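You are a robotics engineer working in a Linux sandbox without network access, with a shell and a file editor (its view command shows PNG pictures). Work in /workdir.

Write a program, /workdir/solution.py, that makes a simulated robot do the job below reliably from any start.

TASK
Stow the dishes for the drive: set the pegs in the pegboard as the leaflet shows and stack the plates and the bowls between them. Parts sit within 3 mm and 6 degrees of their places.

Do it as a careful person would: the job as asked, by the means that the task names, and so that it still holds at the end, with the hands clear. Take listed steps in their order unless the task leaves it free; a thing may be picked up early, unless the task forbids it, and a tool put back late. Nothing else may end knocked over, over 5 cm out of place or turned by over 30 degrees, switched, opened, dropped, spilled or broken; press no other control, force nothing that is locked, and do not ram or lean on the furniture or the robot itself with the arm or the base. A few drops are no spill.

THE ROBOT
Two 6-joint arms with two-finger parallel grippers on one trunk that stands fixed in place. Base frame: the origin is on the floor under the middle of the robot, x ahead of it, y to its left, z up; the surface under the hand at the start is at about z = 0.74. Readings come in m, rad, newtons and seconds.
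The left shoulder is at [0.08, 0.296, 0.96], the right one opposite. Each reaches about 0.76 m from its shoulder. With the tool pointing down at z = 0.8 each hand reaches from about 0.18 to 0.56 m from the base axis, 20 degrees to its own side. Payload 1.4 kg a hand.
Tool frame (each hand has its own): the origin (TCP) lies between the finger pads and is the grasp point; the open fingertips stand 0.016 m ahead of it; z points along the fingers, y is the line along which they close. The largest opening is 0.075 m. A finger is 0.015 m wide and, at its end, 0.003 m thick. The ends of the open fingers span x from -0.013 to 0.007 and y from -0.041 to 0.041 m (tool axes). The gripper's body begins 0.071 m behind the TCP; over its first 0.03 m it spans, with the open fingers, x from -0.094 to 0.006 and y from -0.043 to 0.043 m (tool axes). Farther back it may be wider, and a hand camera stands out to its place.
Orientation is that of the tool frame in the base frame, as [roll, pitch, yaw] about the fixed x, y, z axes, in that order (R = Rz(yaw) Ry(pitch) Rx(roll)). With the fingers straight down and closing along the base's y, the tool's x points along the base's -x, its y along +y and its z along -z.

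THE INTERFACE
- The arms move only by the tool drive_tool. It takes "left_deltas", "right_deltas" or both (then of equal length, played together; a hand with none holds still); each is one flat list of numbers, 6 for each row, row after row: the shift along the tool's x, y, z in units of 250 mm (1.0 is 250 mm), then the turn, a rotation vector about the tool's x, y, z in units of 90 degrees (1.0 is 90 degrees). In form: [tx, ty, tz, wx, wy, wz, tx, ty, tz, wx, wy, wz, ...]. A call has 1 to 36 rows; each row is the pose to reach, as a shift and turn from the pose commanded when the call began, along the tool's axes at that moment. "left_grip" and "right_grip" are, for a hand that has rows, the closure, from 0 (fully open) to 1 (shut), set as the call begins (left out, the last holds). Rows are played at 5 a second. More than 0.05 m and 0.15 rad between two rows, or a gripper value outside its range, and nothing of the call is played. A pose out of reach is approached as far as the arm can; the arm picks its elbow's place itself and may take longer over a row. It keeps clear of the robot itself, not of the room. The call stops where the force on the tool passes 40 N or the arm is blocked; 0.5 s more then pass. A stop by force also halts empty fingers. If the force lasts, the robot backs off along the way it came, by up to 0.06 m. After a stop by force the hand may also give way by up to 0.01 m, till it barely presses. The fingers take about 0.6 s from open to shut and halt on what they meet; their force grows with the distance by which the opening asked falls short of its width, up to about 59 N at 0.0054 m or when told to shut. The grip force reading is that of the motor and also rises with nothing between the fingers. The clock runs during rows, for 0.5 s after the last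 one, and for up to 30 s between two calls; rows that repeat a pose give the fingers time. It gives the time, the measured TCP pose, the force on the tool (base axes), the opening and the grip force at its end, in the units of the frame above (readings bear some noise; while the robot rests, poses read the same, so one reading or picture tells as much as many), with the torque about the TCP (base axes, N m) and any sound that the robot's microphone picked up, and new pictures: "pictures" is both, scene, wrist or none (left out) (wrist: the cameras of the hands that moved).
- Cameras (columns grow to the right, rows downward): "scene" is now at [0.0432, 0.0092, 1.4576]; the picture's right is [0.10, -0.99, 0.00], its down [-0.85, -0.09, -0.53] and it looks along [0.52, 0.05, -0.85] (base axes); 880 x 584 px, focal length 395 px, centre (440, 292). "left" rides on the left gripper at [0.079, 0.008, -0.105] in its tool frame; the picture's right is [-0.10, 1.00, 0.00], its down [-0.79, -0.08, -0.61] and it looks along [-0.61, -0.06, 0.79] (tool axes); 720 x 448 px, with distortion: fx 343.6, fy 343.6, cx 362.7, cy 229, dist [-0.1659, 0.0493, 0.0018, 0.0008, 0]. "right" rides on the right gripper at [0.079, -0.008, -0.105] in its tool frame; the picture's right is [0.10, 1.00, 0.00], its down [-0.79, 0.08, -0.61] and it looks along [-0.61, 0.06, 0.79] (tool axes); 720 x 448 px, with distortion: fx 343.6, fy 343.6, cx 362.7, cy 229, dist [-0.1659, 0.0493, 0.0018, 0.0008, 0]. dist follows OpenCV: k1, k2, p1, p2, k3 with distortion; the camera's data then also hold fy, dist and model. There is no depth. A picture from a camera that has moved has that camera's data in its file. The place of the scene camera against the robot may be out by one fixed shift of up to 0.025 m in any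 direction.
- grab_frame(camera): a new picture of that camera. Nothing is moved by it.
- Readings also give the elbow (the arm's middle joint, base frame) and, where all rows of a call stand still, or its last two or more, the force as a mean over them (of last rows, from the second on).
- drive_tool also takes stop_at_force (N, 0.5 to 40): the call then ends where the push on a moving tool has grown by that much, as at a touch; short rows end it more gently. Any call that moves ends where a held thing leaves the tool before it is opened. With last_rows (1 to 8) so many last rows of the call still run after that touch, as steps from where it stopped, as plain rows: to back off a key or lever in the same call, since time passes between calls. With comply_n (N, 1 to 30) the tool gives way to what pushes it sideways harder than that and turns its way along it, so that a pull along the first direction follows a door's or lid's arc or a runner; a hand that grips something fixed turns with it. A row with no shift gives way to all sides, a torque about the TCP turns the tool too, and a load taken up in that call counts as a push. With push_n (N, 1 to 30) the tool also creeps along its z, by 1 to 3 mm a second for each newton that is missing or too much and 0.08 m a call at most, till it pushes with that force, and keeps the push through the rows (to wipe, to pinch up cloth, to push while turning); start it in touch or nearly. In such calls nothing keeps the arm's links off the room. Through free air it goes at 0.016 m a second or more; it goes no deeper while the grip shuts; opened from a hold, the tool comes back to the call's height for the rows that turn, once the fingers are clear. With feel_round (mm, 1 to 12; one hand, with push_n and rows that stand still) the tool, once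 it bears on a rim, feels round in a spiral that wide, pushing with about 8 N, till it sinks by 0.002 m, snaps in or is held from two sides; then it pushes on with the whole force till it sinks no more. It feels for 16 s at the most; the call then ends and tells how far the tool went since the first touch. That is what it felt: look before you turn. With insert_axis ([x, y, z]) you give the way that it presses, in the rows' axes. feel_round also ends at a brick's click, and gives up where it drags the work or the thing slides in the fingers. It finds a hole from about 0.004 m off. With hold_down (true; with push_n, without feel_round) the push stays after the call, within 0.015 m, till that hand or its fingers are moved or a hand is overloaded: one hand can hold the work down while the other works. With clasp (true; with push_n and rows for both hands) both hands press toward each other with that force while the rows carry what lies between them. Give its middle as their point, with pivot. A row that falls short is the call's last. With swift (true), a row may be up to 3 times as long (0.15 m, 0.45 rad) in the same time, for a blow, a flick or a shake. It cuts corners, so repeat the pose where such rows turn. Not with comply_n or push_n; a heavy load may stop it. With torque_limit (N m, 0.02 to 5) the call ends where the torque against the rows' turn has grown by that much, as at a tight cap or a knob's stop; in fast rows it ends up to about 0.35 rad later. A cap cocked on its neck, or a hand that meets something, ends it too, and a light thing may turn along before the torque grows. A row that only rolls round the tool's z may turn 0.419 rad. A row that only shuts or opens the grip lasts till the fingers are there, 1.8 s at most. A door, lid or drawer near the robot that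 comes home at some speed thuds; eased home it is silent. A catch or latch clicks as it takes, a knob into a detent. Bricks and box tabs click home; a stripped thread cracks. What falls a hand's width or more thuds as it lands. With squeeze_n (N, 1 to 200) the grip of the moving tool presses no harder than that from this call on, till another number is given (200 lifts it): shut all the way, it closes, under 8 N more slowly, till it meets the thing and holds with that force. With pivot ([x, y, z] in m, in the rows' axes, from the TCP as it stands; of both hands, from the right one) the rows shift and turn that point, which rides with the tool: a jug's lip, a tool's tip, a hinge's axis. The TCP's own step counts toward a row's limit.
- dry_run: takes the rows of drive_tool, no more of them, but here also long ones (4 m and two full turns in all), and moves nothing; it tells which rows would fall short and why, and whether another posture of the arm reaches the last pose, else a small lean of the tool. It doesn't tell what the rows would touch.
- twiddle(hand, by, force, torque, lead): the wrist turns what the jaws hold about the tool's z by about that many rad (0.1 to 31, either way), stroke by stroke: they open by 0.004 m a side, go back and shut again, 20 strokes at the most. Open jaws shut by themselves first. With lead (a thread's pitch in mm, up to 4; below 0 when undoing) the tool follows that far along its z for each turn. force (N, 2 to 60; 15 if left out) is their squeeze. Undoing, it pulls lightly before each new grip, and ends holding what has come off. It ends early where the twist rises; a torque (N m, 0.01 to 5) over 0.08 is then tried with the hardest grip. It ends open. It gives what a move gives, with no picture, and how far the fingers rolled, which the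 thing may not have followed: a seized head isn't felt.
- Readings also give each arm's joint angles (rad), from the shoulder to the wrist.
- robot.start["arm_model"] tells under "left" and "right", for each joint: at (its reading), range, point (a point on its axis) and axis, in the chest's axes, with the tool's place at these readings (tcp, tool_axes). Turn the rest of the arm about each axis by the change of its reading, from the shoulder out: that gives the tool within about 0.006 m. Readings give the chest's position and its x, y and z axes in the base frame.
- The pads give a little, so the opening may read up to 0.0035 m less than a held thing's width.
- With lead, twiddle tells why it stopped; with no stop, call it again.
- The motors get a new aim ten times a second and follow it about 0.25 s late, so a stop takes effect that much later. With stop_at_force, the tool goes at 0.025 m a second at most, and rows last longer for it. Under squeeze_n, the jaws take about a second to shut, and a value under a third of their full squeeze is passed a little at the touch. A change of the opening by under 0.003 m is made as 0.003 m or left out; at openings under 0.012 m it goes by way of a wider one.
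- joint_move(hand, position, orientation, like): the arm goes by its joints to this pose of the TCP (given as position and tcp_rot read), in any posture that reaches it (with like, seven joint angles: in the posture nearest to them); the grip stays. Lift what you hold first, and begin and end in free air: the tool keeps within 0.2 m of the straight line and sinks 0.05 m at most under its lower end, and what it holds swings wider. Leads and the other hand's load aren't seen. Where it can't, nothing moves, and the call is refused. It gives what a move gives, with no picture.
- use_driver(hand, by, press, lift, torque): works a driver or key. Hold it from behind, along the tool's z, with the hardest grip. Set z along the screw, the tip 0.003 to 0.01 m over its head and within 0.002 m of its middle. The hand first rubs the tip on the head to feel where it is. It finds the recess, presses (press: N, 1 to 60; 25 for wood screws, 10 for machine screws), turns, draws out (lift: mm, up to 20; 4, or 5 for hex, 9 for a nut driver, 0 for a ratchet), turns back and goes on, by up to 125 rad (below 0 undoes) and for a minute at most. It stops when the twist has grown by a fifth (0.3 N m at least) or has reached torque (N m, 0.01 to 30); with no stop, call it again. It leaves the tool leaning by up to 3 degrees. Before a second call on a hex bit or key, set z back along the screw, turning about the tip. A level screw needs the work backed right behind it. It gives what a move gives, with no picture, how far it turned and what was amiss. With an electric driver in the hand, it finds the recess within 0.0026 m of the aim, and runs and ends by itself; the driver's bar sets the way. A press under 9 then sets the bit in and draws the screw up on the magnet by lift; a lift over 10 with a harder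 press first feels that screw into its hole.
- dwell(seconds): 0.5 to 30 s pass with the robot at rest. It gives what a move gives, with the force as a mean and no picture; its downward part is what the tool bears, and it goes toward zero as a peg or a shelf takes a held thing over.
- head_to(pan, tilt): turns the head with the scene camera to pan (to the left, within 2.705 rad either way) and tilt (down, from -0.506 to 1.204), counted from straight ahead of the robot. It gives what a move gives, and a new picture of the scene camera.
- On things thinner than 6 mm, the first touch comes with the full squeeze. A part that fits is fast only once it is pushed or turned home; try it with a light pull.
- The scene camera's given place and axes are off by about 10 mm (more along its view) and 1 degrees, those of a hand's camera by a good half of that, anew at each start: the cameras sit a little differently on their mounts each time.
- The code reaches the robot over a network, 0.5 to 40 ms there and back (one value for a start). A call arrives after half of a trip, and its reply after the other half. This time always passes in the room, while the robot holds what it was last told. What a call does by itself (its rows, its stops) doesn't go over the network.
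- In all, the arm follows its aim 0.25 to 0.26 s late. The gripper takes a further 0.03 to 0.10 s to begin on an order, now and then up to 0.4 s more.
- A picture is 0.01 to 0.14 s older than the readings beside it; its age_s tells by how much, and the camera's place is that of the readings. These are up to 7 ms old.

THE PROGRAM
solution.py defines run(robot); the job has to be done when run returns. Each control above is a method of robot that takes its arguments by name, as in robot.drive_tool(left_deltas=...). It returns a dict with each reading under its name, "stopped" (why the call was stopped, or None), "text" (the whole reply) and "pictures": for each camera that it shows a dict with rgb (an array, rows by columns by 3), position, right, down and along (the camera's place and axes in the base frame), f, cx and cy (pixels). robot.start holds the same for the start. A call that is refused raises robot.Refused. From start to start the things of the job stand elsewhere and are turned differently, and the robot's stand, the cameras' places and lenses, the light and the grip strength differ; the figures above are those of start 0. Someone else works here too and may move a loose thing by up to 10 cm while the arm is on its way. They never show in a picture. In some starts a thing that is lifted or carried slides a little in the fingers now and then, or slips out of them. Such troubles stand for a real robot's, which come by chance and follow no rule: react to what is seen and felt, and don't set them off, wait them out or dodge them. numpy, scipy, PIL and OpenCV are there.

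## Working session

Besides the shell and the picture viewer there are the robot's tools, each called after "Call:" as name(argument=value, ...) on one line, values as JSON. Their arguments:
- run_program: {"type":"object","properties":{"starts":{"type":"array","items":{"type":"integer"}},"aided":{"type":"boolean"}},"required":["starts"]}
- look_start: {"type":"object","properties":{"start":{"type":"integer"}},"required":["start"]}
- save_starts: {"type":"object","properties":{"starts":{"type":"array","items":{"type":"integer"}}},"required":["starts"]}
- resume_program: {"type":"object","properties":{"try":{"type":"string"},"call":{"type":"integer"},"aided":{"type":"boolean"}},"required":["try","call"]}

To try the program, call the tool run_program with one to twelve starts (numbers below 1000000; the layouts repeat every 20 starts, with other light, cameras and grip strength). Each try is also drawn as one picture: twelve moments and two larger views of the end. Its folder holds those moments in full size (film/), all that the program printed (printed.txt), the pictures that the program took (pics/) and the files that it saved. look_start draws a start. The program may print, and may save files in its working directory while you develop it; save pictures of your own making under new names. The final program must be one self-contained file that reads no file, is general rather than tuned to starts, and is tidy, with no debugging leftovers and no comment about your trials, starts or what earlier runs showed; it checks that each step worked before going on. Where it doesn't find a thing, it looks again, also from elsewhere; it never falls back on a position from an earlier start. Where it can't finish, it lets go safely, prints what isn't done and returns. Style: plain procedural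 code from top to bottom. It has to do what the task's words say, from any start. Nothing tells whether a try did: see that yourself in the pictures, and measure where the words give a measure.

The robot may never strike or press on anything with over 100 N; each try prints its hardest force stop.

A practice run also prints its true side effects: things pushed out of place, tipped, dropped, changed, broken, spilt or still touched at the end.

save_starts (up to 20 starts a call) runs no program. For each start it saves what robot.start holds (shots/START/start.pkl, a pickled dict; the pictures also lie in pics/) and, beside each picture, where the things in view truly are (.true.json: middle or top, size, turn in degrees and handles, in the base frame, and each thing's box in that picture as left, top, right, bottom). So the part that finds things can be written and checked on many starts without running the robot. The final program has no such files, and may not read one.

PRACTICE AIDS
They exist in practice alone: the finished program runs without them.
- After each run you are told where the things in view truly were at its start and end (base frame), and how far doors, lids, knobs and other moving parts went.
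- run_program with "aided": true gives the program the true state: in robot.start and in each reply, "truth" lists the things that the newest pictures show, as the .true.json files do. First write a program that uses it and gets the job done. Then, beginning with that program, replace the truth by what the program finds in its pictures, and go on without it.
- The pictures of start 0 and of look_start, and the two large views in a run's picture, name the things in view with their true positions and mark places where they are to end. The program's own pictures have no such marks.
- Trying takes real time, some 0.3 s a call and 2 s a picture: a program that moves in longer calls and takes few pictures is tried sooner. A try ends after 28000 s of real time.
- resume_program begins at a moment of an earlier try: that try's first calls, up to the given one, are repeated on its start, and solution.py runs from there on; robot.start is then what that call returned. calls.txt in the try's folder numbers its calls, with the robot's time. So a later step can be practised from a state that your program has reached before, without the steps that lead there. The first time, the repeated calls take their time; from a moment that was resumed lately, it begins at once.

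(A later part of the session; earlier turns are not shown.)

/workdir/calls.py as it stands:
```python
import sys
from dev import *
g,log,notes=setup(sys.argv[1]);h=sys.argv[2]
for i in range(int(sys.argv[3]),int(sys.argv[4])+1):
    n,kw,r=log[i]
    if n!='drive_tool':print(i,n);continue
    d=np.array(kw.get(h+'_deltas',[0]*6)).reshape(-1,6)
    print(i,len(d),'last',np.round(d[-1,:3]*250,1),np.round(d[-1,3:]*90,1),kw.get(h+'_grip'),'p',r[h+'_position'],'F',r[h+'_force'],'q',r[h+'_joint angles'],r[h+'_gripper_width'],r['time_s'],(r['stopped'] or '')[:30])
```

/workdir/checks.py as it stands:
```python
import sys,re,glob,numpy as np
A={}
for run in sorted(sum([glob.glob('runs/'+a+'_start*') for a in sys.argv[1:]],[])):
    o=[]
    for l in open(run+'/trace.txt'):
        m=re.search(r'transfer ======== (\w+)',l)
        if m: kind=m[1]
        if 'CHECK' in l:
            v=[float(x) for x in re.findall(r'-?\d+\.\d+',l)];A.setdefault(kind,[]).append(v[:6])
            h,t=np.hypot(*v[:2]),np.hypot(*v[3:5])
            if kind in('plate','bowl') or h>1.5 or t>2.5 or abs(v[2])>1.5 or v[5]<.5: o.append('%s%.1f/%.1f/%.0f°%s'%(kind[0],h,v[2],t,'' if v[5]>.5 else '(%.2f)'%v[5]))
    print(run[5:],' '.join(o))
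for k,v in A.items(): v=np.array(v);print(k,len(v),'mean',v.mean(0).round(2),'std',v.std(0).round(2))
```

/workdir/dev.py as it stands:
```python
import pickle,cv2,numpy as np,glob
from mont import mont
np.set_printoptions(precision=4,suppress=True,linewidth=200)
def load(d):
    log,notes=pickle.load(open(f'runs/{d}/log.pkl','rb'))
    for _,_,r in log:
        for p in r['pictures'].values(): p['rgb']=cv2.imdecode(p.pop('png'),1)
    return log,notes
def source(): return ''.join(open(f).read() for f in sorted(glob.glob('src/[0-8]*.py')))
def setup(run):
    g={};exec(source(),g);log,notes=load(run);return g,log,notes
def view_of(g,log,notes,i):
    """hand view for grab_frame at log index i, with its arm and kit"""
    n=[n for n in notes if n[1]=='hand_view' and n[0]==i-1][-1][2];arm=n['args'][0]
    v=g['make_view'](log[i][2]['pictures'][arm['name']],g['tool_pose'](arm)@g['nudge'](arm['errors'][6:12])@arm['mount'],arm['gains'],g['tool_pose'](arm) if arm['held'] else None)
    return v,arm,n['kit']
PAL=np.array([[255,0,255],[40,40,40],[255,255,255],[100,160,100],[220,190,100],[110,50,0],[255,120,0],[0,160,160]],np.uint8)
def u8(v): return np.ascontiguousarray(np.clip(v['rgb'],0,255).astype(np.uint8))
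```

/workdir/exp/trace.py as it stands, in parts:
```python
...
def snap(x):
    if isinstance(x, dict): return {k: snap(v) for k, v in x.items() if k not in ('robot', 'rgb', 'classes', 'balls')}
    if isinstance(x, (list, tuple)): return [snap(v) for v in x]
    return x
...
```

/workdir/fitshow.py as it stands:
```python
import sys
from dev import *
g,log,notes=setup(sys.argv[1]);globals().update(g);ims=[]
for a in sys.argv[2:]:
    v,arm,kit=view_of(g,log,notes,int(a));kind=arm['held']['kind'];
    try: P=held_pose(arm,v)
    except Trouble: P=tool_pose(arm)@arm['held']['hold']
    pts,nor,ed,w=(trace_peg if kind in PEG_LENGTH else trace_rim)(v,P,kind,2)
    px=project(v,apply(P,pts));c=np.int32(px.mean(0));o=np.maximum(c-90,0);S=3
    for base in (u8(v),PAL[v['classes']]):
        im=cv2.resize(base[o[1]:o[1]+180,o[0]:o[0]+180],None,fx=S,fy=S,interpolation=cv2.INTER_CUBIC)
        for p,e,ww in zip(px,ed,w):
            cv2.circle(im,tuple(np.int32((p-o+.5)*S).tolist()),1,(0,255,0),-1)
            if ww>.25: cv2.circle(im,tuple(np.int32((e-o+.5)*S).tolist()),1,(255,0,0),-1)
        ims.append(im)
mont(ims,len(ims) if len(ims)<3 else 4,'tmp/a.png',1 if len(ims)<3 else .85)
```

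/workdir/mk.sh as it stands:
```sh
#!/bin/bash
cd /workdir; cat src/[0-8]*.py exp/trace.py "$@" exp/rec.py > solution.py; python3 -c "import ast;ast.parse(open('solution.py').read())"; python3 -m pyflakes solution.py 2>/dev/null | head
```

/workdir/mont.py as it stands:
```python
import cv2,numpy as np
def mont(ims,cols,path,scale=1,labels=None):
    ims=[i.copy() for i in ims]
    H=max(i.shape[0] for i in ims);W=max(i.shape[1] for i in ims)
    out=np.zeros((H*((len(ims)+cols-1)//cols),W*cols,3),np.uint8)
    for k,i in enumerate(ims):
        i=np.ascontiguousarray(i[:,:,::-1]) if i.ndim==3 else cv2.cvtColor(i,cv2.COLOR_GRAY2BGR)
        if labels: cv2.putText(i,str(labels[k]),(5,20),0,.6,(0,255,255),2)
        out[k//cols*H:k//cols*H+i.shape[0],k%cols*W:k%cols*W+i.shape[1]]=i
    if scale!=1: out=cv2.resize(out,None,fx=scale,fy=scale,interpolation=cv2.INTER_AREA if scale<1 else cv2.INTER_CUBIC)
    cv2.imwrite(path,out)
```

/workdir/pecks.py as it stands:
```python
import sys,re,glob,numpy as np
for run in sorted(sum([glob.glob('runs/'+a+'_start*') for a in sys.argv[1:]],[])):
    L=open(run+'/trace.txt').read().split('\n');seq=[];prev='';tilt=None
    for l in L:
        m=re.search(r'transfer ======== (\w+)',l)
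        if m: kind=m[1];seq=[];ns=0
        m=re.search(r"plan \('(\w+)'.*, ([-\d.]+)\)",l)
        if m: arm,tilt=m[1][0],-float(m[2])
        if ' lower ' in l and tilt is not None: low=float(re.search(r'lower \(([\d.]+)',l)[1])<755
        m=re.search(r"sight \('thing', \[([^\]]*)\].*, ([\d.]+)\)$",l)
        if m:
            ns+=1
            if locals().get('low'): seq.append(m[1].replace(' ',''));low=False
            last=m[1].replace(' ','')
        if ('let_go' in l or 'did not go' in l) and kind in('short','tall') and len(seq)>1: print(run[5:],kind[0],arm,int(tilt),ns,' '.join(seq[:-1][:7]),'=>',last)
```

Call:
run_program(starts=[4,5,9,11,12,18,20,21,22,23,33,39], aided=true)

```text
start 4: the program ran to its end; ended at 586 s after 428 calls; force stops 0; side effects: none; picture: runs/021_start4/film.png
truly, at the start (base frame, m): dish pegboard middle [0.578, 0.104, 0.747], turned -91.0 degrees; short peg middle [0.387, 0.233, 0.771], turned -92.0 degrees; short peg middle [0.384, 0.153, 0.771], turned -92.0 degrees; short peg middle [0.382, 0.113, 0.771], turned -92.0 degrees; short peg middle [0.378, -0.007, 0.771], turned -92.0 degrees; tall peg middle [0.385, 0.193, 0.786], turned -92.0 degrees; tall peg middle [0.381, 0.073, 0.786], turned -92.0 degrees; tall peg middle [0.38, 0.033, 0.786], turned -92.0 degrees; tall peg middle [0.377, -0.047, 0.786], turned -92.0 degrees; camping plate middle [0.423, 0.377, 0.755], turned -96.0 degrees; camping plate middle [0.615, 0.408, 0.755], turned -68.0 degrees; camping bowl middle [0.383, -0.145, 0.764], turned -103.0 degrees; camping bowl middle [0.519, -0.262, 0.764], turned 87.0 degrees; camping bowl middle [0.56, -0.136, 0.764], turned -93.0 degrees; peg holder middle [0.382, 0.093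, 0.748], turned -92.0 degrees; door side cookie middle [0.44, -0.465, 0.801], turned -90.0 degrees
truly, at the end (base frame, m): dish pegboard middle [0.578, 0.104, 0.747], turned -91.0 degrees; short peg middle [0.638, 0.123, 0.769], turned -93.0 degrees; short peg middle [0.521, 0.246, 0.769], turned -57.0 degrees; short peg middle [0.641, 0.243, 0.769], turned -75.0 degrees; short peg middle [0.518, 0.125, 0.769], turned -110.0 degrees; tall peg middle [0.557, 0.085, 0.784], turned -84.0 degrees; tall peg middle [0.636, 0.043, 0.784], turned -75.0 degrees; tall peg middle [0.594, -0.037, 0.784], turned -110.0 degrees; tall peg middle [0.515, 0.006, 0.784], turned -84.0 degrees; camping plate middle [0.58, 0.185, 0.769], turned -132.0 degrees; camping plate middle [0.58, 0.184, 0.778], turned -104.0 degrees; camping bowl middle [0.576, 0.024, 0.778], turned -115.0 degrees; camping bowl middle [0.575, 0.024, 0.788], turned 123.0 degrees; camping bowl middle [0.576, 0.024, 0.798], turned -84.0 degrees; door side cookie middle [0.44, -0.465, 0.801], turned -90.0 degrees; window side cookie middle [0.515, -0.465, 0.801], turned 90.0 degrees
END t=586 real=1168

start 5: the program ran to its end; ended at 641 s after 506 calls; force stops 0; side effects: none; picture: runs/021_start5/film.png
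truly, at the start (base frame, m): dish pegboard middle [0.624, 0.168, 0.747], turned -97.0 degrees; short peg middle [0.47, 0.295, 0.771], turned -99.0 degrees; short peg middle [0.458, 0.216, 0.771], turned -99.0 degrees; short peg middle [0.452, 0.177, 0.771], turned -99.0 degrees; short peg middle [0.433, 0.058, 0.771], turned -99.0 degrees; tall peg middle [0.464, 0.256, 0.786], turned -99.0 degrees; tall peg middle [0.445, 0.137, 0.786], turned -99.0 degrees; tall peg middle [0.439, 0.098, 0.786], turned -99.0 degrees; tall peg middle [0.427, 0.018, 0.786], turned -99.0 degrees; camping plate middle [0.479, 0.48, 0.755], turned -92.0 degrees; camping plate middle [0.684, 0.474, 0.755], turned -62.0 degrees; camping bowl middle [0.442, -0.077, 0.764], turned -91.0 degrees; camping bowl middle [0.583, -0.226, 0.764], turned -59.0 degrees; camping bowl middle [0.598, -0.08, 0.764], turned -91.0 degrees; door side cookie middle [0.49, -0.415, 0.801], turned -90.0 degrees; peg holder middle [0.448, 0.157, 0.748], turned -99.0 degrees
truly, at the end (base frame, m): dish pegboard middle [0.624, 0.168, 0.747], turned -97.0 degrees; short peg middle [0.7, 0.3, 0.769], turned -80.0 degrees; short peg middle [0.567, 0.194, 0.769], turned -106.0 degrees; short peg middle [0.687, 0.181, 0.769], turned -88.0 degrees; short peg middle [0.581, 0.313, 0.769], turned -88.0 degrees; tall peg middle [0.628, 0.026, 0.784], turned -118.0 degrees; tall peg middle [0.602, 0.15, 0.784], turned -88.0 degrees; tall peg middle [0.553, 0.075, 0.784], turned -97.0 degrees; tall peg middle [0.677, 0.101, 0.784], turned -79.0 degrees; camping plate middle [0.634, 0.246, 0.769], turned -108.0 degrees; camping plate middle [0.634, 0.247, 0.778], turned -87.0 degrees; camping bowl middle [0.616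, 0.087, 0.778], turned -25.0 degrees; camping bowl middle [0.616, 0.089, 0.798], turned -32.0 degrees; camping bowl middle [0.615, 0.087, 0.788], turned -46.0 degrees; door side cookie middle [0.49, -0.415, 0.801], turned -90.0 degrees; window side cookie middle [0.565, -0.415, 0.801], turned 90.0 degrees
END t=641 real=1306

start 9: the program ran to its end; ended at 588 s after 456 calls; force stops 0; side effects: none; picture: runs/021_start9/film.png
truly, at the start (base frame, m): dish pegboard middle [0.518, -0.025, 0.747], turned -91.0 degrees; short peg middle [0.327, 0.125, 0.771], turned -85.0 degrees; short peg middle [0.334, 0.045, 0.771], turned -85.0 degrees; short peg middle [0.337, 0.005, 0.771], turned -85.0 degrees; short peg middle [0.347, -0.114, 0.771], turned -85.0 degrees; tall peg middle [0.33, 0.085, 0.786], turned -85.0 degrees; tall peg middle [0.34, -0.035, 0.786], turned -85.0 degrees; tall peg middle [0.343, -0.075, 0.786], turned -85.0 degrees; tall peg middle [0.35, -0.154, 0.786], turned -85.0 degrees; camping plate middle [0.351, 0.278, 0.755], turned -91.0 degrees; camping plate middle [0.552, 0.272, 0.755], turned -113.0 degrees; camping bowl middle [0.404, -0.267, 0.764], turned -80.0 degrees; camping bowl middle [0.44, -0.422, 0.764], turned -120.0 degrees; camping bowl middle [0.543, -0.267, 0.764], turned -90.0 degrees; peg holder middle [0.339, -0.015, 0.748], turned -85.0 degrees
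truly, at the end (base frame, m): dish pegboard middle [0.518, -0.025, 0.747], turned -91.0 degrees; short peg middle [0.581, 0.114, 0.769], turned -60.0 degrees; short peg middle [0.462, 0.116, 0.769], turned -69.0 degrees; short peg middle [0.579, -0.006, 0.769], turned -70.0 degrees; short peg middle [0.459, -0.004, 0.769], turned -42.0 degrees; tall peg middle [0.498, -0.045, 0.784], turned -114.0 degrees; tall peg middle [0.456, -0.124, 0.784], turned -105.0 degrees; tall peg middle [0.577, -0.087, 0.784], turned -96.0 degrees; tall peg middle [0.535, -0.166, 0.784], turned -97.0 degrees; camping plate middle [0.52, 0.055, 0.778], turned -168.0 degrees; camping plate middle [0.521, 0.054, 0.769], turned -141.0 degrees; camping bowl middle [0.519, -0.104, 0.798], turned -64.0 degrees; camping bowl middle [0.517, -0.105, 0.778], turned -87.0 degrees; camping bowl middle [0.518, -0.105, 0.788], turned -74.0 degrees; door side cookie middle [0.39, -0.615, 0.801], turned -90.0 degrees; window side cookie middle [0.465, -0.615, 0.801], turned 90.0 degrees
END t=588 real=1176

start 11: the program ran to its end; ended at 594 s after 454 calls; force stops 0; side effects: none; picture: runs/021_start11/film.png
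truly, at the start (base frame, m): dish pegboard middle [0.532, 0.033, 0.747], turned -86.0 degrees; short peg middle [0.361, 0.139, 0.771], turned -95.0 degrees; short peg middle [0.355, 0.059, 0.771], turned -95.0 degrees; short peg middle [0.351, 0.02, 0.771], turned -95.0 degrees; short peg middle [0.342, -0.1, 0.771], turned -95.0 degrees; tall peg middle [0.358, 0.099, 0.786], turned -95.0 degrees; tall peg middle [0.348, -0.02, 0.786], turned -95.0 degrees; tall peg middle [0.345, -0.06, 0.786], turned -95.0 degrees; tall peg middle [0.338, -0.14, 0.786], turned -95.0 degrees; camping plate middle [0.379, 0.326, 0.755], turned -85.0 degrees; camping plate middle [0.584, 0.306, 0.755], turned -81.0 degrees; camping bowl middle [0.326, -0.26, 0.764], turned -80.0 degrees; camping bowl middle [0.48, -0.385, 0.764], turned -85.0 degrees; camping bowl middle [0.581, -0.229, 0.764], turned -77.0 degrees; peg holder middle [0.35, 0.0, 0.748], turned -95.0 degrees
truly, at the end (base frame, m): dish pegboard middle [0.532, 0.033, 0.747], turned -86.0 degrees; short peg middle [0.59, 0.057, 0.769], turned -81.0 degrees; short peg middle [0.462, 0.169, 0.769], turned -55.0 degrees; short peg middle [0.581, 0.177, 0.769], turned -54.0 degrees; short peg middle [0.47, 0.049, 0.769], turned -63.0 degrees; tall peg middle [0.562, -0.105, 0.784], turned -127.0 degrees; tall peg middle [0.514, 0.012, 0.784], turned -108.0 degrees; tall peg middle [0.596, -0.022, 0.784], turned -100.0 degrees; tall peg middle [0.479, -0.071, 0.784], turned -90.0 degrees; camping plate middle [0.527, 0.112, 0.769], turned -107.0 degrees; camping plate middle [0.526, 0.113, 0.778], turned -113.0 degrees; camping bowl middle [0.537, -0.047, 0.798], turned -93.0 degrees; camping bowl middle [0.537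, -0.047, 0.778], turned -40.0 degrees; camping bowl middle [0.537, -0.048, 0.788], turned -54.0 degrees; door side cookie middle [0.39, -0.565, 0.801], turned -90.0 degrees; window side cookie middle [0.465, -0.565, 0.801], turned 90.0 degrees
END t=594 real=1228

start 12: the program ran to its end; ended at 667 s after 514 calls; force stops 0; side effects: none; picture: runs/021_start12/film.png
truly, at the start (base frame, m): dish pegboard middle [0.588, -0.045, 0.747], turned -85.0 degrees; short peg middle [0.345, 0.087, 0.771], turned -90.0 degrees; short peg middle [0.344, 0.007, 0.771], turned -90.0 degrees; short peg middle [0.344, -0.033, 0.771], turned -90.0 degrees; short peg middle [0.343, -0.153, 0.771], turned -90.0 degrees; tall peg middle [0.345, 0.047, 0.786], turned -90.0 degrees; tall peg middle [0.344, -0.073, 0.786], turned -90.0 degrees; tall peg middle [0.343, -0.113, 0.786], turned -90.0 degrees; tall peg middle [0.343, -0.193, 0.786], turned -90.0 degrees; camping plate middle [0.407, 0.259, 0.755], turned -71.0 degrees; camping plate middle [0.623, 0.262, 0.755], turned 1.0 degrees; camping bowl middle [0.404, -0.285, 0.764], turned -92.0 degrees; camping bowl middle [0.385, -0.43, 0.764], turned -66.0 degrees; camping bowl middle [0.598, -0.306, 0.764], turned -71.0 degrees; peg holder middle [0.344, -0.053, 0.748], turned -90.0 degrees; door side cookie middle [0.44, -0.615, 0.801], turned -90.0 degrees
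truly, at the end (base frame, m): dish pegboard middle [0.588, -0.045, 0.747], turned -85.0 degrees; short peg middle [0.636, 0.1, 0.769], turned -76.0 degrees; short peg middle [0.646, -0.019, 0.769], turned -121.0 degrees; short peg middle [0.516, 0.09, 0.769], turned -67.0 degrees; short peg middle [0.526, -0.03, 0.769], turned -111.0 degrees; tall peg middle [0.653, -0.099, 0.784], turned -121.0 degrees; tall peg middle [0.537, -0.15, 0.784], turned -121.0 degrees; tall peg middle [0.57, -0.066, 0.784], turned -112.0 degrees; tall peg middle [0.621, -0.182, 0.784], turned -121.0 degrees; camping plate middle [0.582, 0.036, 0.769], turned -93.0 degrees; camping plate middle [0.582, 0.035, 0.778], turned -31.0 degrees; camping bowl middle [0.596, -0.123, 0.778], turned -68.0 degrees; camping bowl middle [0.596, -0.124, 0.788], turned -32.0 degrees; camping bowl middle [0.596, -0.125, 0.798], turned -65.0 degrees; door side cookie middle [0.44, -0.615, 0.801], turned -90.0 degrees; window side cookie middle [0.515, -0.615, 0.801], turned 90.0 degrees
END t=667 real=1330

start 18: the program ran to its end; ended at 635 s after 475 calls; force stops 0; side effects: none; picture: runs/021_start18/film.png
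truly, at the start (base frame, m): dish pegboard middle [0.456, 0.174, 0.747], turned -80.0 degrees; short peg middle [0.246, 0.32, 0.771], turned -86.0 degrees; short peg middle [0.252, 0.24, 0.771], turned -86.0 degrees; short peg middle [0.254, 0.2, 0.771], turned -86.0 degrees; short peg middle [0.263, 0.08, 0.771], turned -86.0 degrees; tall peg middle [0.249, 0.28, 0.786], turned -86.0 degrees; tall peg middle [0.257, 0.16, 0.786], turned -86.0 degrees; tall peg middle [0.26, 0.12, 0.786], turned -86.0 degrees; tall peg middle [0.265, 0.04, 0.786], turned -86.0 degrees; camping plate middle [0.318, 0.495, 0.755], turned -94.0 degrees; camping plate middle [0.503, 0.493, 0.755], turned -93.0 degrees; camping bowl middle [0.291, -0.075, 0.764], turned -86.0 degrees; camping bowl middle [0.326, -0.228, 0.764], turned 43.0 degrees; camping bowl middle [0.497, -0.088, 0.764], turned -87.0 degrees; peg holder middle [0.256, 0.18, 0.748], turned -86.0 degrees; door side cookie middle [0.34, -0.415, 0.801], turned -90.0 degrees
truly, at the end (base frame, m): dish pegboard middle [0.456, 0.174, 0.747], turned -80.0 degrees; short peg middle [0.371, 0.301, 0.769], turned -137.0 degrees; short peg middle [0.393, 0.182, 0.769], turned -57.0 degrees; short peg middle [0.49, 0.322, 0.769], turned -138.0 degrees; short peg middle [0.511, 0.204, 0.769], turned 24.0 degrees; tall peg middle [0.525, 0.125, 0.784], turned -41.0 degrees; tall peg middle [0.415, 0.064, 0.784], turned -66.0 degrees; tall peg middle [0.44, 0.15, 0.784], turned -48.0 degrees; tall peg middle [0.5, 0.04, 0.784], turned -62.0 degrees; camping plate middle [0.441, 0.252, 0.769], turned -152.0 degrees; camping plate middle [0.44, 0.253, 0.778], turned -156.0 degrees; camping bowl middle [0.468, 0.096, 0.778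], turned -64.0 degrees; camping bowl middle [0.47, 0.095, 0.798], turned 63.0 degrees; camping bowl middle [0.469, 0.096, 0.788], turned -87.0 degrees; door side cookie middle [0.34, -0.415, 0.801], turned -90.0 degrees; window side cookie middle [0.415, -0.415, 0.801], turned 90.0 degrees
Trouble: the left arm was held up (stopped in row 5 (left hand): the held thing left the tool; the commanded pose is now the measured one)
Trouble: the left arm was held up (stopped in row 6 (left hand): the held thing left the tool; the commanded pose is now the measured one)
END t=635 real=1268

start 20: the program ran to its end; ended at 578 s after 447 calls; force stops 0; side effects: none; picture: runs/021_start20/film.png
truly, at the start (base frame, m): dish pegboard middle [0.53, 0.131, 0.747], turned -89.0 degrees; short peg middle [0.362, 0.232, 0.771], turned -88.0 degrees; short peg middle [0.365, 0.152, 0.771], turned -88.0 degrees; short peg middle [0.366, 0.112, 0.771], turned -88.0 degrees; short peg middle [0.371, -0.008, 0.771], turned -88.0 degrees; tall peg middle [0.363, 0.192, 0.786], turned -88.0 degrees; tall peg middle [0.368, 0.072, 0.786], turned -88.0 degrees; tall peg middle [0.37, 0.032, 0.786], turned -88.0 degrees; tall peg middle [0.373, -0.047, 0.786], turned -88.0 degrees; camping plate middle [0.411, 0.399, 0.755], turned -100.0 degrees; camping plate middle [0.584, 0.402, 0.755], turned -91.0 degrees; camping bowl middle [0.385, -0.168, 0.764], turned -89.0 degrees; camping bowl middle [0.542, -0.254, 0.764], turned -100.0 degrees; camping bowl middle [0.589, -0.129, 0.764], turned -94.0 degrees; door side cookie middle [0.44, -0.465, 0.801], turned -90.0 degrees; window side cookie middle [0.515, -0.465, 0.801], turned 90.0 degrees
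truly, at the end (base frame, m): dish pegboard middle [0.53, 0.131, 0.747], turned -89.0 degrees; short peg middle [0.587, 0.272, 0.769], turned -78.0 degrees; short peg middle [0.47, 0.149, 0.769], turned -60.0 degrees; short peg middle [0.59, 0.152, 0.769], turned -60.0 degrees; short peg middle [0.467, 0.269, 0.769], turned -96.0 degrees; tall peg middle [0.473, 0.029, 0.784], turned -105.0 degrees; tall peg middle [0.554, -0.009, 0.784], turned -87.0 degrees; tall peg middle [0.511, 0.11, 0.784], turned -51.0 degrees; tall peg middle [0.592, 0.073, 0.784], turned -60.0 degrees; camping plate middle [0.528, 0.211, 0.769], turned -152.0 degrees; camping plate middle [0.529, 0.211, 0.778], turned -136.0 degrees; camping bowl middle [0.532, 0.05, 0.778], turned -88.0 degrees; camping bowl middle [0.533, 0.052, 0.798], turned -64.0 degrees; camping bowl middle [0.533, 0.051, 0.788], turned -75.0 degrees; door side cookie middle [0.44, -0.465, 0.801], turned -90.0 degrees; window side cookie middle [0.515, -0.465, 0.801], turned 90.0 degrees
END t=578 real=1158

start 21: the program ran to its end; ended at 612 s after 476 calls; force stops 0; side effects: none; picture: runs/021_start21/film.png
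truly, at the start (base frame, m): dish pegboard middle [0.552, -0.03, 0.747], turned -91.0 degrees; short peg middle [0.386, 0.086, 0.771], turned -98.0 degrees; short peg middle [0.375, 0.007, 0.771], turned -98.0 degrees; short peg middle [0.37, -0.033, 0.771], turned -98.0 degrees; short peg middle [0.354, -0.152, 0.771], turned -98.0 degrees; tall peg middle [0.381, 0.046, 0.786], turned -98.0 degrees; tall peg middle [0.365, -0.073, 0.786], turned -98.0 degrees; tall peg middle [0.36, -0.112, 0.786], turned -98.0 degrees; tall peg middle [0.349, -0.192, 0.786], turned -98.0 degrees; camping plate middle [0.404, 0.231, 0.755], turned -89.0 degrees; camping plate middle [0.596, 0.268, 0.755], turned -78.0 degrees; camping bowl middle [0.376, -0.312, 0.764], turned -87.0 degrees; camping bowl middle [0.578, -0.414, 0.764], turned -80.0 degrees; camping bowl middle [0.519, -0.28, 0.764], turned -93.0 degrees; peg holder middle [0.367, -0.053, 0.748], turned -98.0 degrees
truly, at the end (base frame, m): dish pegboard middle [0.552, -0.03, 0.747], turned -91.0 degrees; short peg middle [0.612, -0.011, 0.769], turned -89.0 degrees; short peg middle [0.494, 0.111, 0.769], turned -72.0 degrees; short peg middle [0.614, 0.11, 0.769], turned -62.0 degrees; short peg middle [0.492, -0.009, 0.769], turned -53.0 degrees; tall peg middle [0.571, -0.17, 0.784], turned -125.0 degrees; tall peg middle [0.532, -0.05, 0.784], turned -107.0 degrees; tall peg middle [0.612, -0.091, 0.784], turned -105.0 degrees; tall peg middle [0.491, -0.129, 0.784], turned -98.0 degrees; camping plate middle [0.554, 0.05, 0.769], turned -98.0 degrees; camping plate middle [0.554, 0.05, 0.778], turned -108.0 degrees; camping bowl middle [0.552, -0.109, 0.798], turned -61.0 degrees; camping bowl middle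 [0.551, -0.11, 0.778], turned -43.0 degrees; camping bowl middle [0.552, -0.109, 0.788], turned -77.0 degrees; door side cookie middle [0.44, -0.615, 0.801], turned -90.0 degrees
END t=612 real=1224

start 22: the program ran to its end; ended at 662 s after 528 calls; force stops 0; side effects: none; picture: runs/021_start22/film.png
truly, at the start (base frame, m): dish pegboard middle [0.501, 0.124, 0.747], turned -93.0 degrees; short peg middle [0.359, 0.263, 0.771], turned -91.0 degrees; short peg middle [0.358, 0.183, 0.771], turned -91.0 degrees; short peg middle [0.357, 0.143, 0.771], turned -91.0 degrees; short peg middle [0.354, 0.023, 0.771], turned -91.0 degrees; tall peg middle [0.358, 0.223, 0.786], turned -91.0 degrees; tall peg middle [0.356, 0.103, 0.786], turned -91.0 degrees; tall peg middle [0.355, 0.063, 0.786], turned -91.0 degrees; tall peg middle [0.353, -0.017, 0.786], turned -91.0 degrees; camping plate middle [0.347, 0.437, 0.755], turned -82.0 degrees; camping plate middle [0.547, 0.438, 0.755], turned 20.0 degrees; camping bowl middle [0.342, -0.127, 0.764], turned -89.0 degrees; camping bowl middle [0.418, -0.272, 0.764], turned -80.0 degrees; camping bowl middle [0.487, -0.114, 0.764], turned -90.0 degrees; door side cookie middle [0.39, -0.465, 0.801], turned -90.0 degrees; peg holder middle [0.356, 0.123, 0.748], turned -91.0 degrees
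truly, at the end (base frame, m): dish pegboard middle [0.501, 0.124, 0.747], turned -93.0 degrees; short peg middle [0.449, 0.267, 0.769], turned -139.0 degrees; short peg middle [0.442, 0.148, 0.769], turned -67.0 degrees; short peg middle [0.57, 0.26, 0.769], turned -40.0 degrees; short peg middle [0.562, 0.141, 0.769], turned -58.0 degrees; tall peg middle [0.435, 0.028, 0.784], turned -112.0 degrees; tall peg middle [0.513, -0.016, 0.784], turned -85.0 degrees; tall peg middle [0.48, 0.106, 0.784], turned -58.0 degrees; tall peg middle [0.557, 0.061, 0.784], turned -67.0 degrees; camping plate middle [0.507, 0.203, 0.778], turned -155.0 degrees; camping plate middle [0.507, 0.203, 0.769], turned -30.0 degrees; camping bowl middle [0.497, 0.045, 0.778], turned -82.0 degrees; camping bowl middle [0.497, 0.046, 0.798], turned -49.0 degrees; camping bowl middle [0.496, 0.045, 0.788], turned -42.0 degrees; door side cookie middle [0.39, -0.465, 0.801], turned -90.0 degrees; window side cookie middle [0.465, -0.465, 0.801], turned 90.0 degrees
END t=662 real=1421

start 23: the program ran to its end; ended at 639 s after 495 calls; force stops 0; side effects: none; picture: runs/021_start23/film.png
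truly, at the start (base frame, m): dish pegboard middle [0.547, -0.046, 0.747], turned -88.0 degrees; short peg middle [0.386, 0.088, 0.771], turned -95.0 degrees; short peg middle [0.379, 0.008, 0.771], turned -95.0 degrees; short peg middle [0.376, -0.032, 0.771], turned -95.0 degrees; short peg middle [0.367, -0.151, 0.771], turned -95.0 degrees; tall peg middle [0.383, 0.048, 0.786], turned -95.0 degrees; tall peg middle [0.373, -0.072, 0.786], turned -95.0 degrees; tall peg middle [0.37, -0.112, 0.786], turned -95.0 degrees; tall peg middle [0.364, -0.191, 0.786], turned -95.0 degrees; camping plate middle [0.399, 0.246, 0.755], turned -92.0 degrees; camping plate middle [0.677, 0.231, 0.755], turned 72.0 degrees; camping bowl middle [0.379, -0.308, 0.764], turned -96.0 degrees; camping bowl middle [0.517, -0.42, 0.764], turned -75.0 degrees; camping bowl middle [0.576, -0.286, 0.764], turned -86.0 degrees; peg holder middle [0.375, -0.052, 0.748], turned -95.0 degrees; door side cookie middle [0.44, -0.615, 0.801], turned -90.0 degrees
truly, at the end (base frame, m): dish pegboard middle [0.547, -0.046, 0.747], turned -88.0 degrees; short peg middle [0.607, -0.024, 0.769], turned -93.0 degrees; short peg middle [0.483, 0.092, 0.769], turned -66.0 degrees; short peg middle [0.603, 0.096, 0.769], turned -66.0 degrees; short peg middle [0.487, -0.028, 0.769], turned -39.0 degrees; tall peg middle [0.491, -0.148, 0.784], turned -120.0 degrees; tall peg middle [0.528, -0.067, 0.784], turned -102.0 degrees; tall peg middle [0.61, -0.104, 0.784], turned -98.0 degrees; tall peg middle [0.572, -0.185, 0.784], turned -103.0 degrees; camping plate middle [0.543, 0.035, 0.769], turned -100.0 degrees; camping plate middle [0.544, 0.036, 0.778], turned 59.0 degrees; camping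 bowl middle [0.552, -0.126, 0.788], turned -85.0 degrees; camping bowl middle [0.552, -0.127, 0.798], turned -46.0 degrees; camping bowl middle [0.552, -0.125, 0.778], turned -76.0 degrees; door side cookie middle [0.44, -0.615, 0.801], turned -90.0 degrees; window side cookie middle [0.515, -0.615, 0.801], turned 90.0 degrees
END t=639 real=1292

start 33: the program ran to its end; ended at 728 s after 571 calls; force stops 0; side effects: none; picture: runs/021_start33/film.png
truly, at the start (base frame, m): dish pegboard middle [0.468, 0.076, 0.747], turned -91.0 degrees; short peg middle [0.333, 0.192, 0.771], turned -90.0 degrees; short peg middle [0.333, 0.112, 0.771], turned -90.0 degrees; short peg middle [0.333, 0.072, 0.771], turned -90.0 degrees; short peg middle [0.333, -0.048, 0.771], turned -90.0 degrees; tall peg middle [0.333, 0.152, 0.786], turned -90.0 degrees; tall peg middle [0.333, 0.032, 0.786], turned -90.0 degrees; tall peg middle [0.333, -0.008, 0.786], turned -90.0 degrees; tall peg middle [0.333, -0.088, 0.786], turned -90.0 degrees; camping plate middle [0.318, 0.371, 0.755], turned -98.0 degrees; camping plate middle [0.506, 0.366, 0.755], turned -98.0 degrees; camping bowl middle [0.338, -0.183, 0.764], turned -83.0 degrees; camping bowl middle [0.39, -0.332, 0.764], turned 34.0 degrees; camping bowl middle [0.556, -0.209, 0.764], turned -75.0 degrees; peg holder middle [0.333, 0.052, 0.748], turned -90.0 degrees
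truly, at the end (base frame, m): dish pegboard middle [0.468, 0.076, 0.747], turned -91.0 degrees; short peg middle [0.531, 0.214, 0.769], turned -55.0 degrees; short peg middle [0.411, 0.217, 0.769], turned -55.0 degrees; short peg middle [0.528, 0.095, 0.769], turned -73.0 degrees; short peg middle [0.408, 0.097, 0.769], turned -81.0 degrees; tall peg middle [0.448, 0.056, 0.784], turned -109.0 degrees; tall peg middle [0.527, 0.015, 0.784], turned -74.0 degrees; tall peg middle [0.406, -0.023, 0.784], turned -100.0 degrees; tall peg middle [0.485, -0.064, 0.784], turned -100.0 degrees; camping plate middle [0.47, 0.156, 0.778], turned 172.0 degrees; camping plate middle [0.47, 0.157, 0.769], turned -134.0 degrees; camping bowl middle [0.468, -0.005, 0.778], turned -68.0 degrees; camping bowl middle [0.467, -0.005, 0.788], turned 71.0 degrees; camping bowl middle [0.466, -0.004, 0.798], turned -48.0 degrees; door side cookie middle [0.34, -0.515, 0.801], turned -90.0 degrees; window side cookie middle [0.415, -0.515, 0.801], turned 90.0 degrees
Trouble: the short peg is not seen in the hand
END t=728 real=1574

start 39: the program ran to its end; ended at 597 s after 457 calls; force stops 0; side effects: none; picture: runs/021_start39/film.png
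truly, at the start (base frame, m): dish pegboard middle [0.621, 0.085, 0.747], turned -95.0 degrees; short peg middle [0.402, 0.233, 0.771], turned -80.0 degrees; short peg middle [0.416, 0.154, 0.771], turned -80.0 degrees; short peg middle [0.423, 0.115, 0.771], turned -80.0 degrees; short peg middle [0.444, -0.003, 0.771], turned -80.0 degrees; tall peg middle [0.409, 0.194, 0.786], turned -80.0 degrees; tall peg middle [0.43, 0.075, 0.786], turned -80.0 degrees; tall peg middle [0.437, 0.036, 0.786], turned -80.0 degrees; tall peg middle [0.451, -0.043, 0.786], turned -80.0 degrees; camping plate middle [0.457, 0.358, 0.755], turned -82.0 degrees; camping plate middle [0.643, 0.361, 0.755], turned -78.0 degrees; camping bowl middle [0.503, -0.189, 0.764], turned 165.0 degrees; camping bowl middle [0.557, -0.34, 0.764], turned -161.0 degrees; camping bowl middle [0.663, -0.193, 0.764], turned -65.0 degrees; door side cookie middle [0.49, -0.515, 0.801], turned -90.0 degrees; window side cookie middle [0.565, -0.515, 0.801], turned 90.0 degrees
truly, at the end (base frame, m): dish pegboard middle [0.621, 0.085, 0.747], turned -95.0 degrees; short peg middle [0.683, 0.099, 0.769], turned -86.0 degrees; short peg middle [0.574, 0.23, 0.769], turned -41.0 degrees; short peg middle [0.694, 0.219, 0.769], turned -77.0 degrees; short peg middle [0.563, 0.11, 0.769], turned -114.0 degrees; tall peg middle [0.676, 0.019, 0.784], turned -87.0 degrees; tall peg middle [0.553, -0.009, 0.784], turned -78.0 degrees; tall peg middle [0.629, -0.057, 0.784], turned -104.0 degrees; tall peg middle [0.6, 0.066, 0.784], turned -50.0 degrees; camping plate middle [0.629, 0.165, 0.769], turned -127.0 degrees; camping plate middle [0.629, 0.164, 0.778], turned -113.0 degrees; camping bowl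 middle [0.613, 0.006, 0.778], turned 159.0 degrees; camping bowl middle [0.615, 0.004, 0.798], turned -125.0 degrees; camping bowl middle [0.614, 0.005, 0.788], turned -61.0 degrees; door side cookie middle [0.49, -0.515, 0.801], turned -90.0 degrees; window side cookie middle [0.565, -0.515, 0.801], turned 90.0 degrees
END t=597 real=1215
```

```bash
cd /workdir; python3 ev.py 021; python3 checks.py 021; python3 pecks.py 021; grep -c fault runs/021*/trace.txt; grep -n "Trouble\|!!" runs/021*/trace.txt | cut -c1-200
```

```text
021_start4 pegs 8 max 0.9 z [769, 784] | 0.9@15 0.6@24 (0.5,0.2) | 0.6@24 0.6@34 0.6@44 (0.1,-0.4)
021_start5 pegs 8 max 0.9 z [769, 784] | 1.1@15 0.5@24 (0.5,-0.4) | 1.4@24 1.0@34 1.3@44 (0.6,-0.3)
021_start9 pegs 8 max 0.8 z [769, 784] | 1.1@15 0.3@24 (0.3,-0.2) | 0.5@24 1.5@34 2.7@44 (1.4,0.6)
021_start11 pegs 8 max 0.8 z [769, 784] | 1.5@15 0.1@24 (0.5,-0.6) | 0.7@24 1.6@34 0.7@44 (-0.6,-0.7)
021_start12 pegs 8 max 0.7 z [769, 784] | 1.2@15 1.0@24 (1.0,0.2) | 1.5@24 0.9@34 1.2@44 (0.9,0.1)
021_start18 pegs 8 max 0.8 z [769, 784] | 0.4@15 1.5@24 (-0.7,0.4) | 2.3@24 1.6@34 0.2@44 (-0.8,1.0)
021_start20 pegs 8 max 0.9 z [769, 784] | 0.6@15 0.7@24 (0.0,0.4) | 0.8@24 0.6@34 1.5@44 (0.2,0.4)
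021_start21 pegs 8 max 0.6 z [769, 784] | 0.8@15 0.8@24 (0.8,-0.1) | 0.3@24 1.1@34 1.1@44 (0.3,0.5)
021_start22 pegs 8 max 1.1 z [769, 784] | 1.8@15 1.8@24 (1.4,-1.2) | 0.9@24 0.5@34 1.7@44 (0.4,0.8)
021_start23 pegs 8 max 0.5 z [769, 784] | 2.2@15 2.3@24 (-1.4,1.6) | 2.0@24 1.7@34 2.0@44 (1.7,-0.1)
021_start33 pegs 8 max 0.7 z [769, 784] | 1.2@15 0.4@24 (0.4,0.6) | 1.8@24 1.1@34 0.4@44 (0.6,-0.6)
021_start39 pegs 8 max 0.6 z [769, 784] | 0.8@15 0.5@24 (0.3,0.2) | 1.7@24 0.4@34 1.1@44 (-0.4,0.0)
021_start11 p1.1/-0.6/0° p0.1/-1.0/0° b1.1/0.2/1° b1.7/0.1/1° b0.8/0.3/1°
021_start12 p1.0/-0.4/1° p0.7/-0.5/1° b0.9/0.3/1° b0.8/0.6/0° b0.4/0.4/0°
021_start18 p0.5/-0.4/0° p1.5/-1.2/0° b1.3/-0.3/0° b0.9/0.1/0° b0.2/1.0/1°
021_start20 p0.8/0.2/1° p0.9/-0.3/0° b1.7/-0.6/0° b0.5/0.6/1° b0.6/1.3/0°
021_start21 p1.1/-0.3/1° p1.2/-0.1/1° b0.5/0.5/1° b0.2/0.8/1° b0.8/0.7/0°
021_start22 p1.5/-0.2/1° p1.7/-0.5/0° b2.0/-0.2/1° b3.7/0.5/1° b3.5/0.4/1° b0.8/0.8/1° b1.0/0.4/0°
021_start23 p0.9/-0.7/1° p1.8/-0.6/1° b1.3/1.0/1° b0.6/0.3/1° b1.9/0.4/1°
021_start33 p0.6/-0.6/0° p0.3/-0.7/1° b2.4/-0.9/0° b2.1/-1.0/1° b3.2/-0.5/0° b3.0/-0.6/1° b2.2/-0.1/0° b2.5/-0.7/1° b2.7/0.7/1° b2.6/0.3/1° b0.9/0.8/1° b0.6/0.3/1°
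021_start39 p0.7/-0.4/0° p0.6/-0.5/1° b1.6/0.4/1° b0.5/1.0/1° b1.7/1.0/0°
021_start4 p0.9/0.2/0° p0.2/-0.6/1° b0.2/0.7/1° b1.4/0.9/0° b0.6/0.7/0°
021_start5 p1.0/-0.6/0° p0.8/0.1/0° b0.5/-0.0/0° b0.4/0.4/1° b2.7/1.3/1° b2.1/0.9/1° b3.1/1.9/1° b1.8/1.3/1°
021_start9 p1.0/-0.6/0° p0.6/-0.8/0° b0.7/-0.1/1° b0.8/0.7/0° b1.9/0.5/0°
short 48 mean [-0.08  0.11  0.04  0.26  0.02  0.98] std [0.23 0.2  0.24 0.37 0.15 0.02]
tall 48 mean [-0.    0.12 -0.01  0.15  0.01  0.89] std [0.4  0.29 0.46 0.43 0.27 0.07]
plate 24 mean [ 0.35 -0.05 -0.46 -0.44 -0.15  0.83] std [0.65 0.67 0.33 0.12 0.09 0.08]
bowl 48 mean [ 0.19 -0.52  0.41 -0.47 -0.08  0.8 ] std [0.99 1.31 0.6  0.2  0.31 0.07]
021_start12 t r 20 13 2.4,0.1,10.7 => 0.4,-0.1,-0.0
021_start33 s l 25 4 7.1,-3.0,15.5 => -0.3,0.4,0.1
runs/021_start11/trace.txt:13
runs/021_start12/trace.txt:13
runs/021_start18/trace.txt:13
runs/021_start20/trace.txt:13
runs/021_start21/trace.txt:13
runs/021_start22/trace.txt:14
runs/021_start23/trace.txt:13
runs/021_start33/trace.txt:16
runs/021_start39/trace.txt:13
runs/021_start4/trace.txt:13
runs/021_start5/trace.txt:14
runs/021_start9/trace.txt:13
runs/021_start18/trace.txt:264:259 !! stopped in row 5 (left hand): the held thing left the tool; the commanded pose is now the measured one []
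runs/021_start18/trace.txt:265:Trouble: the left arm was held up (stopped in row 5 (left hand): the held thing left the tool; the commanded pose is now the measured one)
runs/021_start18/trace.txt:317:305 !! stopped in row 6 (left hand): the held thing left the tool; the commanded pose is now the measured one []
runs/021_start18/trace.txt:318:Trouble: the left arm was held up (stopped in row 6 (left hand): the held thing left the tool; the commanded pose is now the measured one)
runs/021_start33/trace.txt:138:Trouble: the short peg is not seen in the hand
```

```bash
cd /workdir; grep -n "Trouble" runs/021_start33/trace.txt; sed -n '112,160p' runs/021_start33/trace.txt | sed 's/, /,/g' | cut -c1-170
```

```text
138:Trouble: the short peg is not seen in the hand
94 let_go [405.5,221.2,752.9]
96    set_fingers (30.7,0.0)
98    find_board (24,([0.7,0.1,1.8],[-0.0,-0.1,0.0]))
98    CHECK [-0.5,-0.1,0.4] [-0.0,-0.0] 0.94
98    check_place fault 0.21
98 transfer ======== short t=149 real=295
98    plan ('left',2.4,[329.8,-44.6,756.0],[404.0,101.1,754.0],-25.0)
101    find_upright [[-0.9,-0.4,0.5],[1.9,-4.4,0.2]]
102 settle ([1.1,0.4],-0.5)
102    settle ([1.1,0.4],-0.5)
104    set_fingers (18.7,50.5)
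108    find_board (22,([-0.6,1.4,0.5],[-0.1,0.1,0.3]))
108    sight ('thing',[4.8,-3.6,17.1],'axis',[-1.8,1.1],'hold',[9.7,-0.2,32.1],0.48)
108 settle ([2.0,-0.6],-9.1)
109    settle ([0.9,0.6],1.7)
109 settle ([1.2,0.5],-6.3)
113    settle ([0.0,-0.3],-6.5)
114    find_board (22,([-0.3,-1.6,0.3],[-0.2,0.0,-0.2]))
114    sight ('thing',[3.0,-0.1,6.3],'axis',[-0.9,0.0],'hold',[9.6,-0.2,32.1],0.51)
114 settle ([-0.4,-1.7],-6.3)
115    settle ([0.1,0.4],-6.6)
116    find_board (22,([-0.1,-0.1,0.2],[0.0,-0.0,-0.0]))
116    sight ('thing',[2.8,-2.0,6.4],'axis',[-0.8,0.5],'hold',[9.6,-0.2,32.1],0.51)
118    lower (747.0,'off',0.4,[402.1,100.9,747.4])
118 settle ([4.0,-2.2],-6.4)
119    settle ([1.6,-1.6],-2.4)
Trouble: the short peg is not seen in the hand
120 draw_back 
122    find_board (29,([-0.1,-0.0,-0.1],[-0.0,0.0,-0.0]))
122    find_upright 3
122    find_upright 7
122    find_upright 2
122    find_upright 3
122    survey [('t',[329.5,35.7]),('t',[328.5,155.8]),('t',[330.0,-4.3]),('t',[330.3,-84.4]),('p',[311.0,373.8]),('p',[498.6,370.0]),('b',[336.8,-180.4]),('b',[554.0,-203
122 transfer ======== short t=185 real=381
125    find_board (20,([-2.0,-1.0,0.4],[-0.2,0.2,-0.1]))
125    sight ('thing',[7.1,-3.0,15.5],'axis',[-2.3,1.0],'hold',[9.7,-0.1,32.0],0.51)
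125 settle ([-0.9,-0.6],-7.5)
126    settle ([-1.1,-0.7],0.0)
126 settle ([-0.9,-0.8],-8.0)
130    settle ([0.2,-0.0],-8.3)
131    find_board (20,([0.2,1.0,0.3],[0.1,-0.0,0.2]))
131    sight ('thing',[3.2,-2.8,7.9],'axis',[-1.2,0.9],'hold',[9.6,-0.1,32.0],0.5)
131 settle ([0.1,0.9],-7.9)
133    settle ([-0.6,-0.0],-7.6)
134    find_board (20,([0.0,-0.0,-0.2],[0.0,0.0,0.0]))
134    sight ('thing',[3.7,-1.7,7.7],'axis',[-1.3,0.6],'hold',[9.6,-0.1,32.0],0.5)
136    lower (746.7,'off',-0.1,[401.8,101.4,746.6])
136 settle ([3.4,-2.1],-5.9)
```

```bash
cd /workdir; sed -n '256,272p;309,324p' runs/021_start18/trace.txt | sed 's/, /,/g' | cut -c1-200
```

```text
249    CHECK [0.3,-0.2,-0.3] [0.2,-0.4] 0.84
249    check_place fault 0.13
249 transfer ======== plate t=352 real=690
249    plan ('left',1.4,[503.0,496.0,770.5],[446.3,254.8,784.3],-9.0)
252    find_upright [[0.4,2.4,1.7]]
253 settle ([2.0,1.0],-1.3)
255    settle ([-1.4,1.5],1.1)
257    set_fingers (2.3,53.9)
259 !! stopped in row 5 (left hand): the held thing left the tool; the commanded pose is now the measured one []
Trouble: the left arm was held up (stopped in row 5 (left hand): the held thing left the tool; the commanded pose is now the measured one)
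259 draw_back 
261    set_fingers (33.9,0.0)
263    find_board (21,([0.0,-0.1,0.0],[-0.0,-0.0,-0.0]))
263    find_upright 4
263    find_upright 10
263    find_upright 2
263    find_upright 3
294    CHECK [-0.5,0.2,-0.4] [-0.4,-0.1] 0.86
294    check_place fault 0.22
294 transfer ======== plate t=413 real=791
294    plan ('left',1.4,[504.6,496.1,770.6],[446.3,254.8,793.5],-9.0)
297    find_upright [[-0.2,4.6,0.7]]
298 settle ([-2.0,2.5],-1.2)
301    settle ([-1.4,2.1],0.6)
303    set_fingers (1.6,53.8)
305 !! stopped in row 6 (left hand): the held thing left the tool; the commanded pose is now the measured one []
Trouble: the left arm was held up (stopped in row 6 (left hand): the held thing left the tool; the commanded pose is now the measured one)
305 draw_back 
307    set_fingers (33.9,0.2)
309    find_board (9,([0.1,0.0,-0.0],[-0.0,0.0,-0.0]))
309    find_upright 4
309    find_upright 10
309    find_upright 2
```

```bash
cd /workdir; python3 fitshow.py 021_start33 116 120; python3 calls.py 021_start33 left 116 121 2>&1 | tail -8 | cut -c1-260
```

```text
116 grab_frame
117 7 last [16.6  1.5 11.1] [-0.6  3.   0.1] None p [0.4048, 0.0919, 0.7975] F [-3.1, 0.8, 3.4] q [0.553, 0.471, 0.0, 2.047, 0.145, 1.604, 0.033] 0.0187 177.1 
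118 3 last [3.1 0.  2.6] [-0.   0.6  0. ] None p [0.4046, 0.0915, 0.7945] F [-3.6, 2.1, 2.8] q [0.555, 0.48, 0.0, 2.047, 0.14, 1.606, 0.033] 0.0187 178.2 
119 5 last [-3.  -0.4  7.1] [-0.  -1.1 -0. ] None p [0.4052, 0.0921, 0.7906] F [-5.5, 2.0, 6.1] q [0.553, 0.492, 0.0, 2.047, 0.129, 1.606, 0.033] 0.0187 179.7 
120 grab_frame
121 19 last [ 204.5  169.9 -353.7] [-16.1  21.3 -62.4] None p [0.1866, 0.4029, 1.0001] F [1.5, -2.6, -3.0] q [-0.661, -0.288, 0.0, 1.983, 1.398, 1.578, -0.049] 0.0187 184.8 Traceback (most recent call last):
  File "/workdir/fitshow.py", line 6, in <module>
    try: P=held_pose(arm,v)
           ~~~~~~~~~^^^^^^^
  File "<string>", line 1072, in held_pose
TypeError: unhashable type: 'list'
```

View /workdir/tmp/a.png

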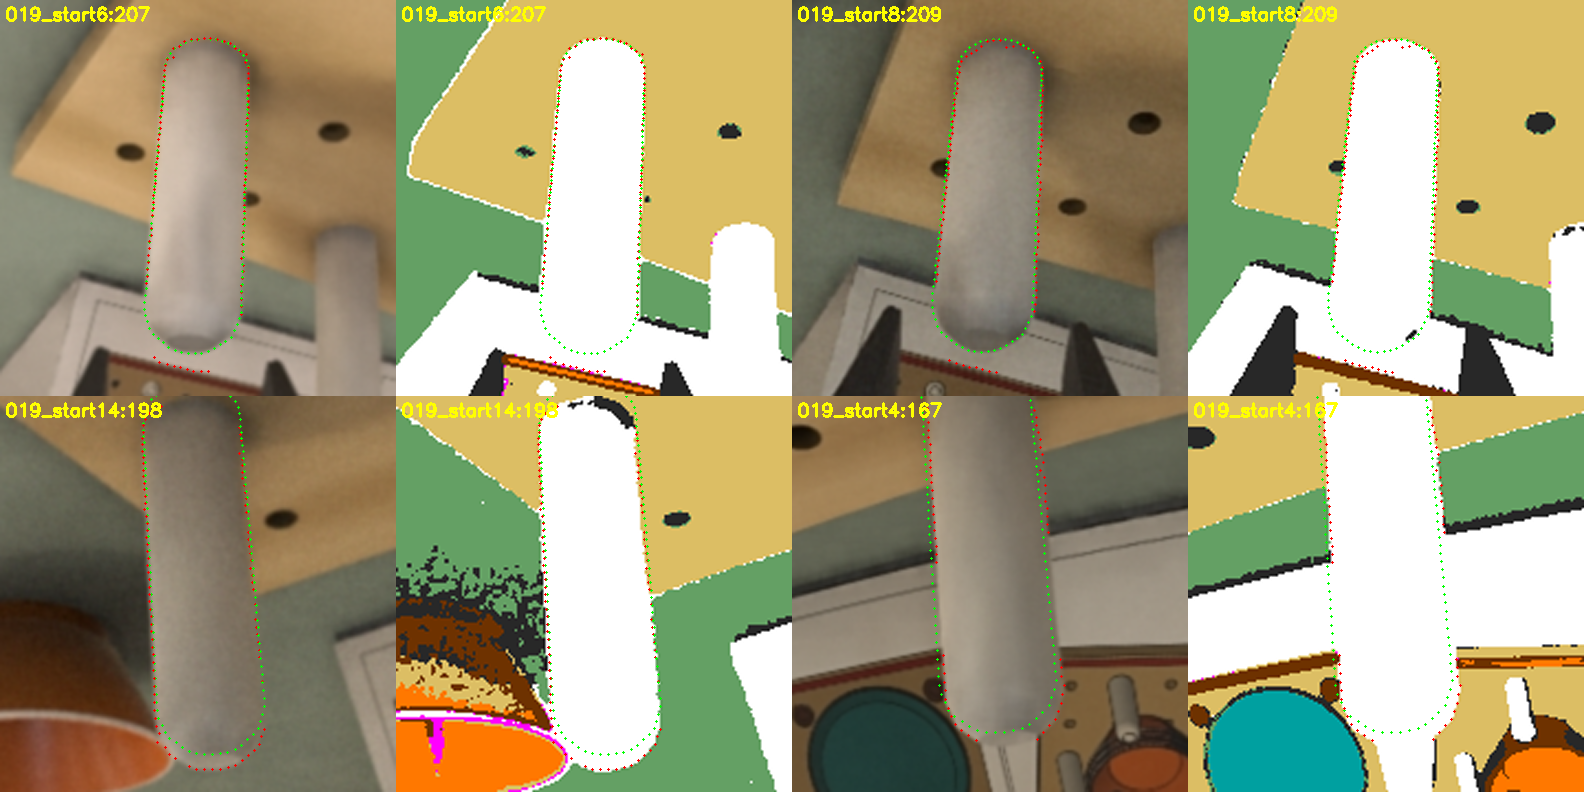

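```bash
cd /workdir; python3 - <<'E'
s=open('dev.py').read()
s=s.replace("arm=n['args'][0]\n","arm=n['args'][0]\n    if arm['held']: arm['held']['slide']=tuple(arm['held'].get('slide',(0,)*6))\n")
open('dev.py','w').write(s)
s=open('exp/trace.py').read()
s=s.replace("if isinstance(x, (list, tuple)): return [snap(v) for v in x]","if isinstance(x, (list, tuple)): return type(x)(snap(v) for v in x)")
open('exp/trace.py','w').write(s)
E
python3 fitshow.py 021_start33 116 120
```

```text
(no output)
```

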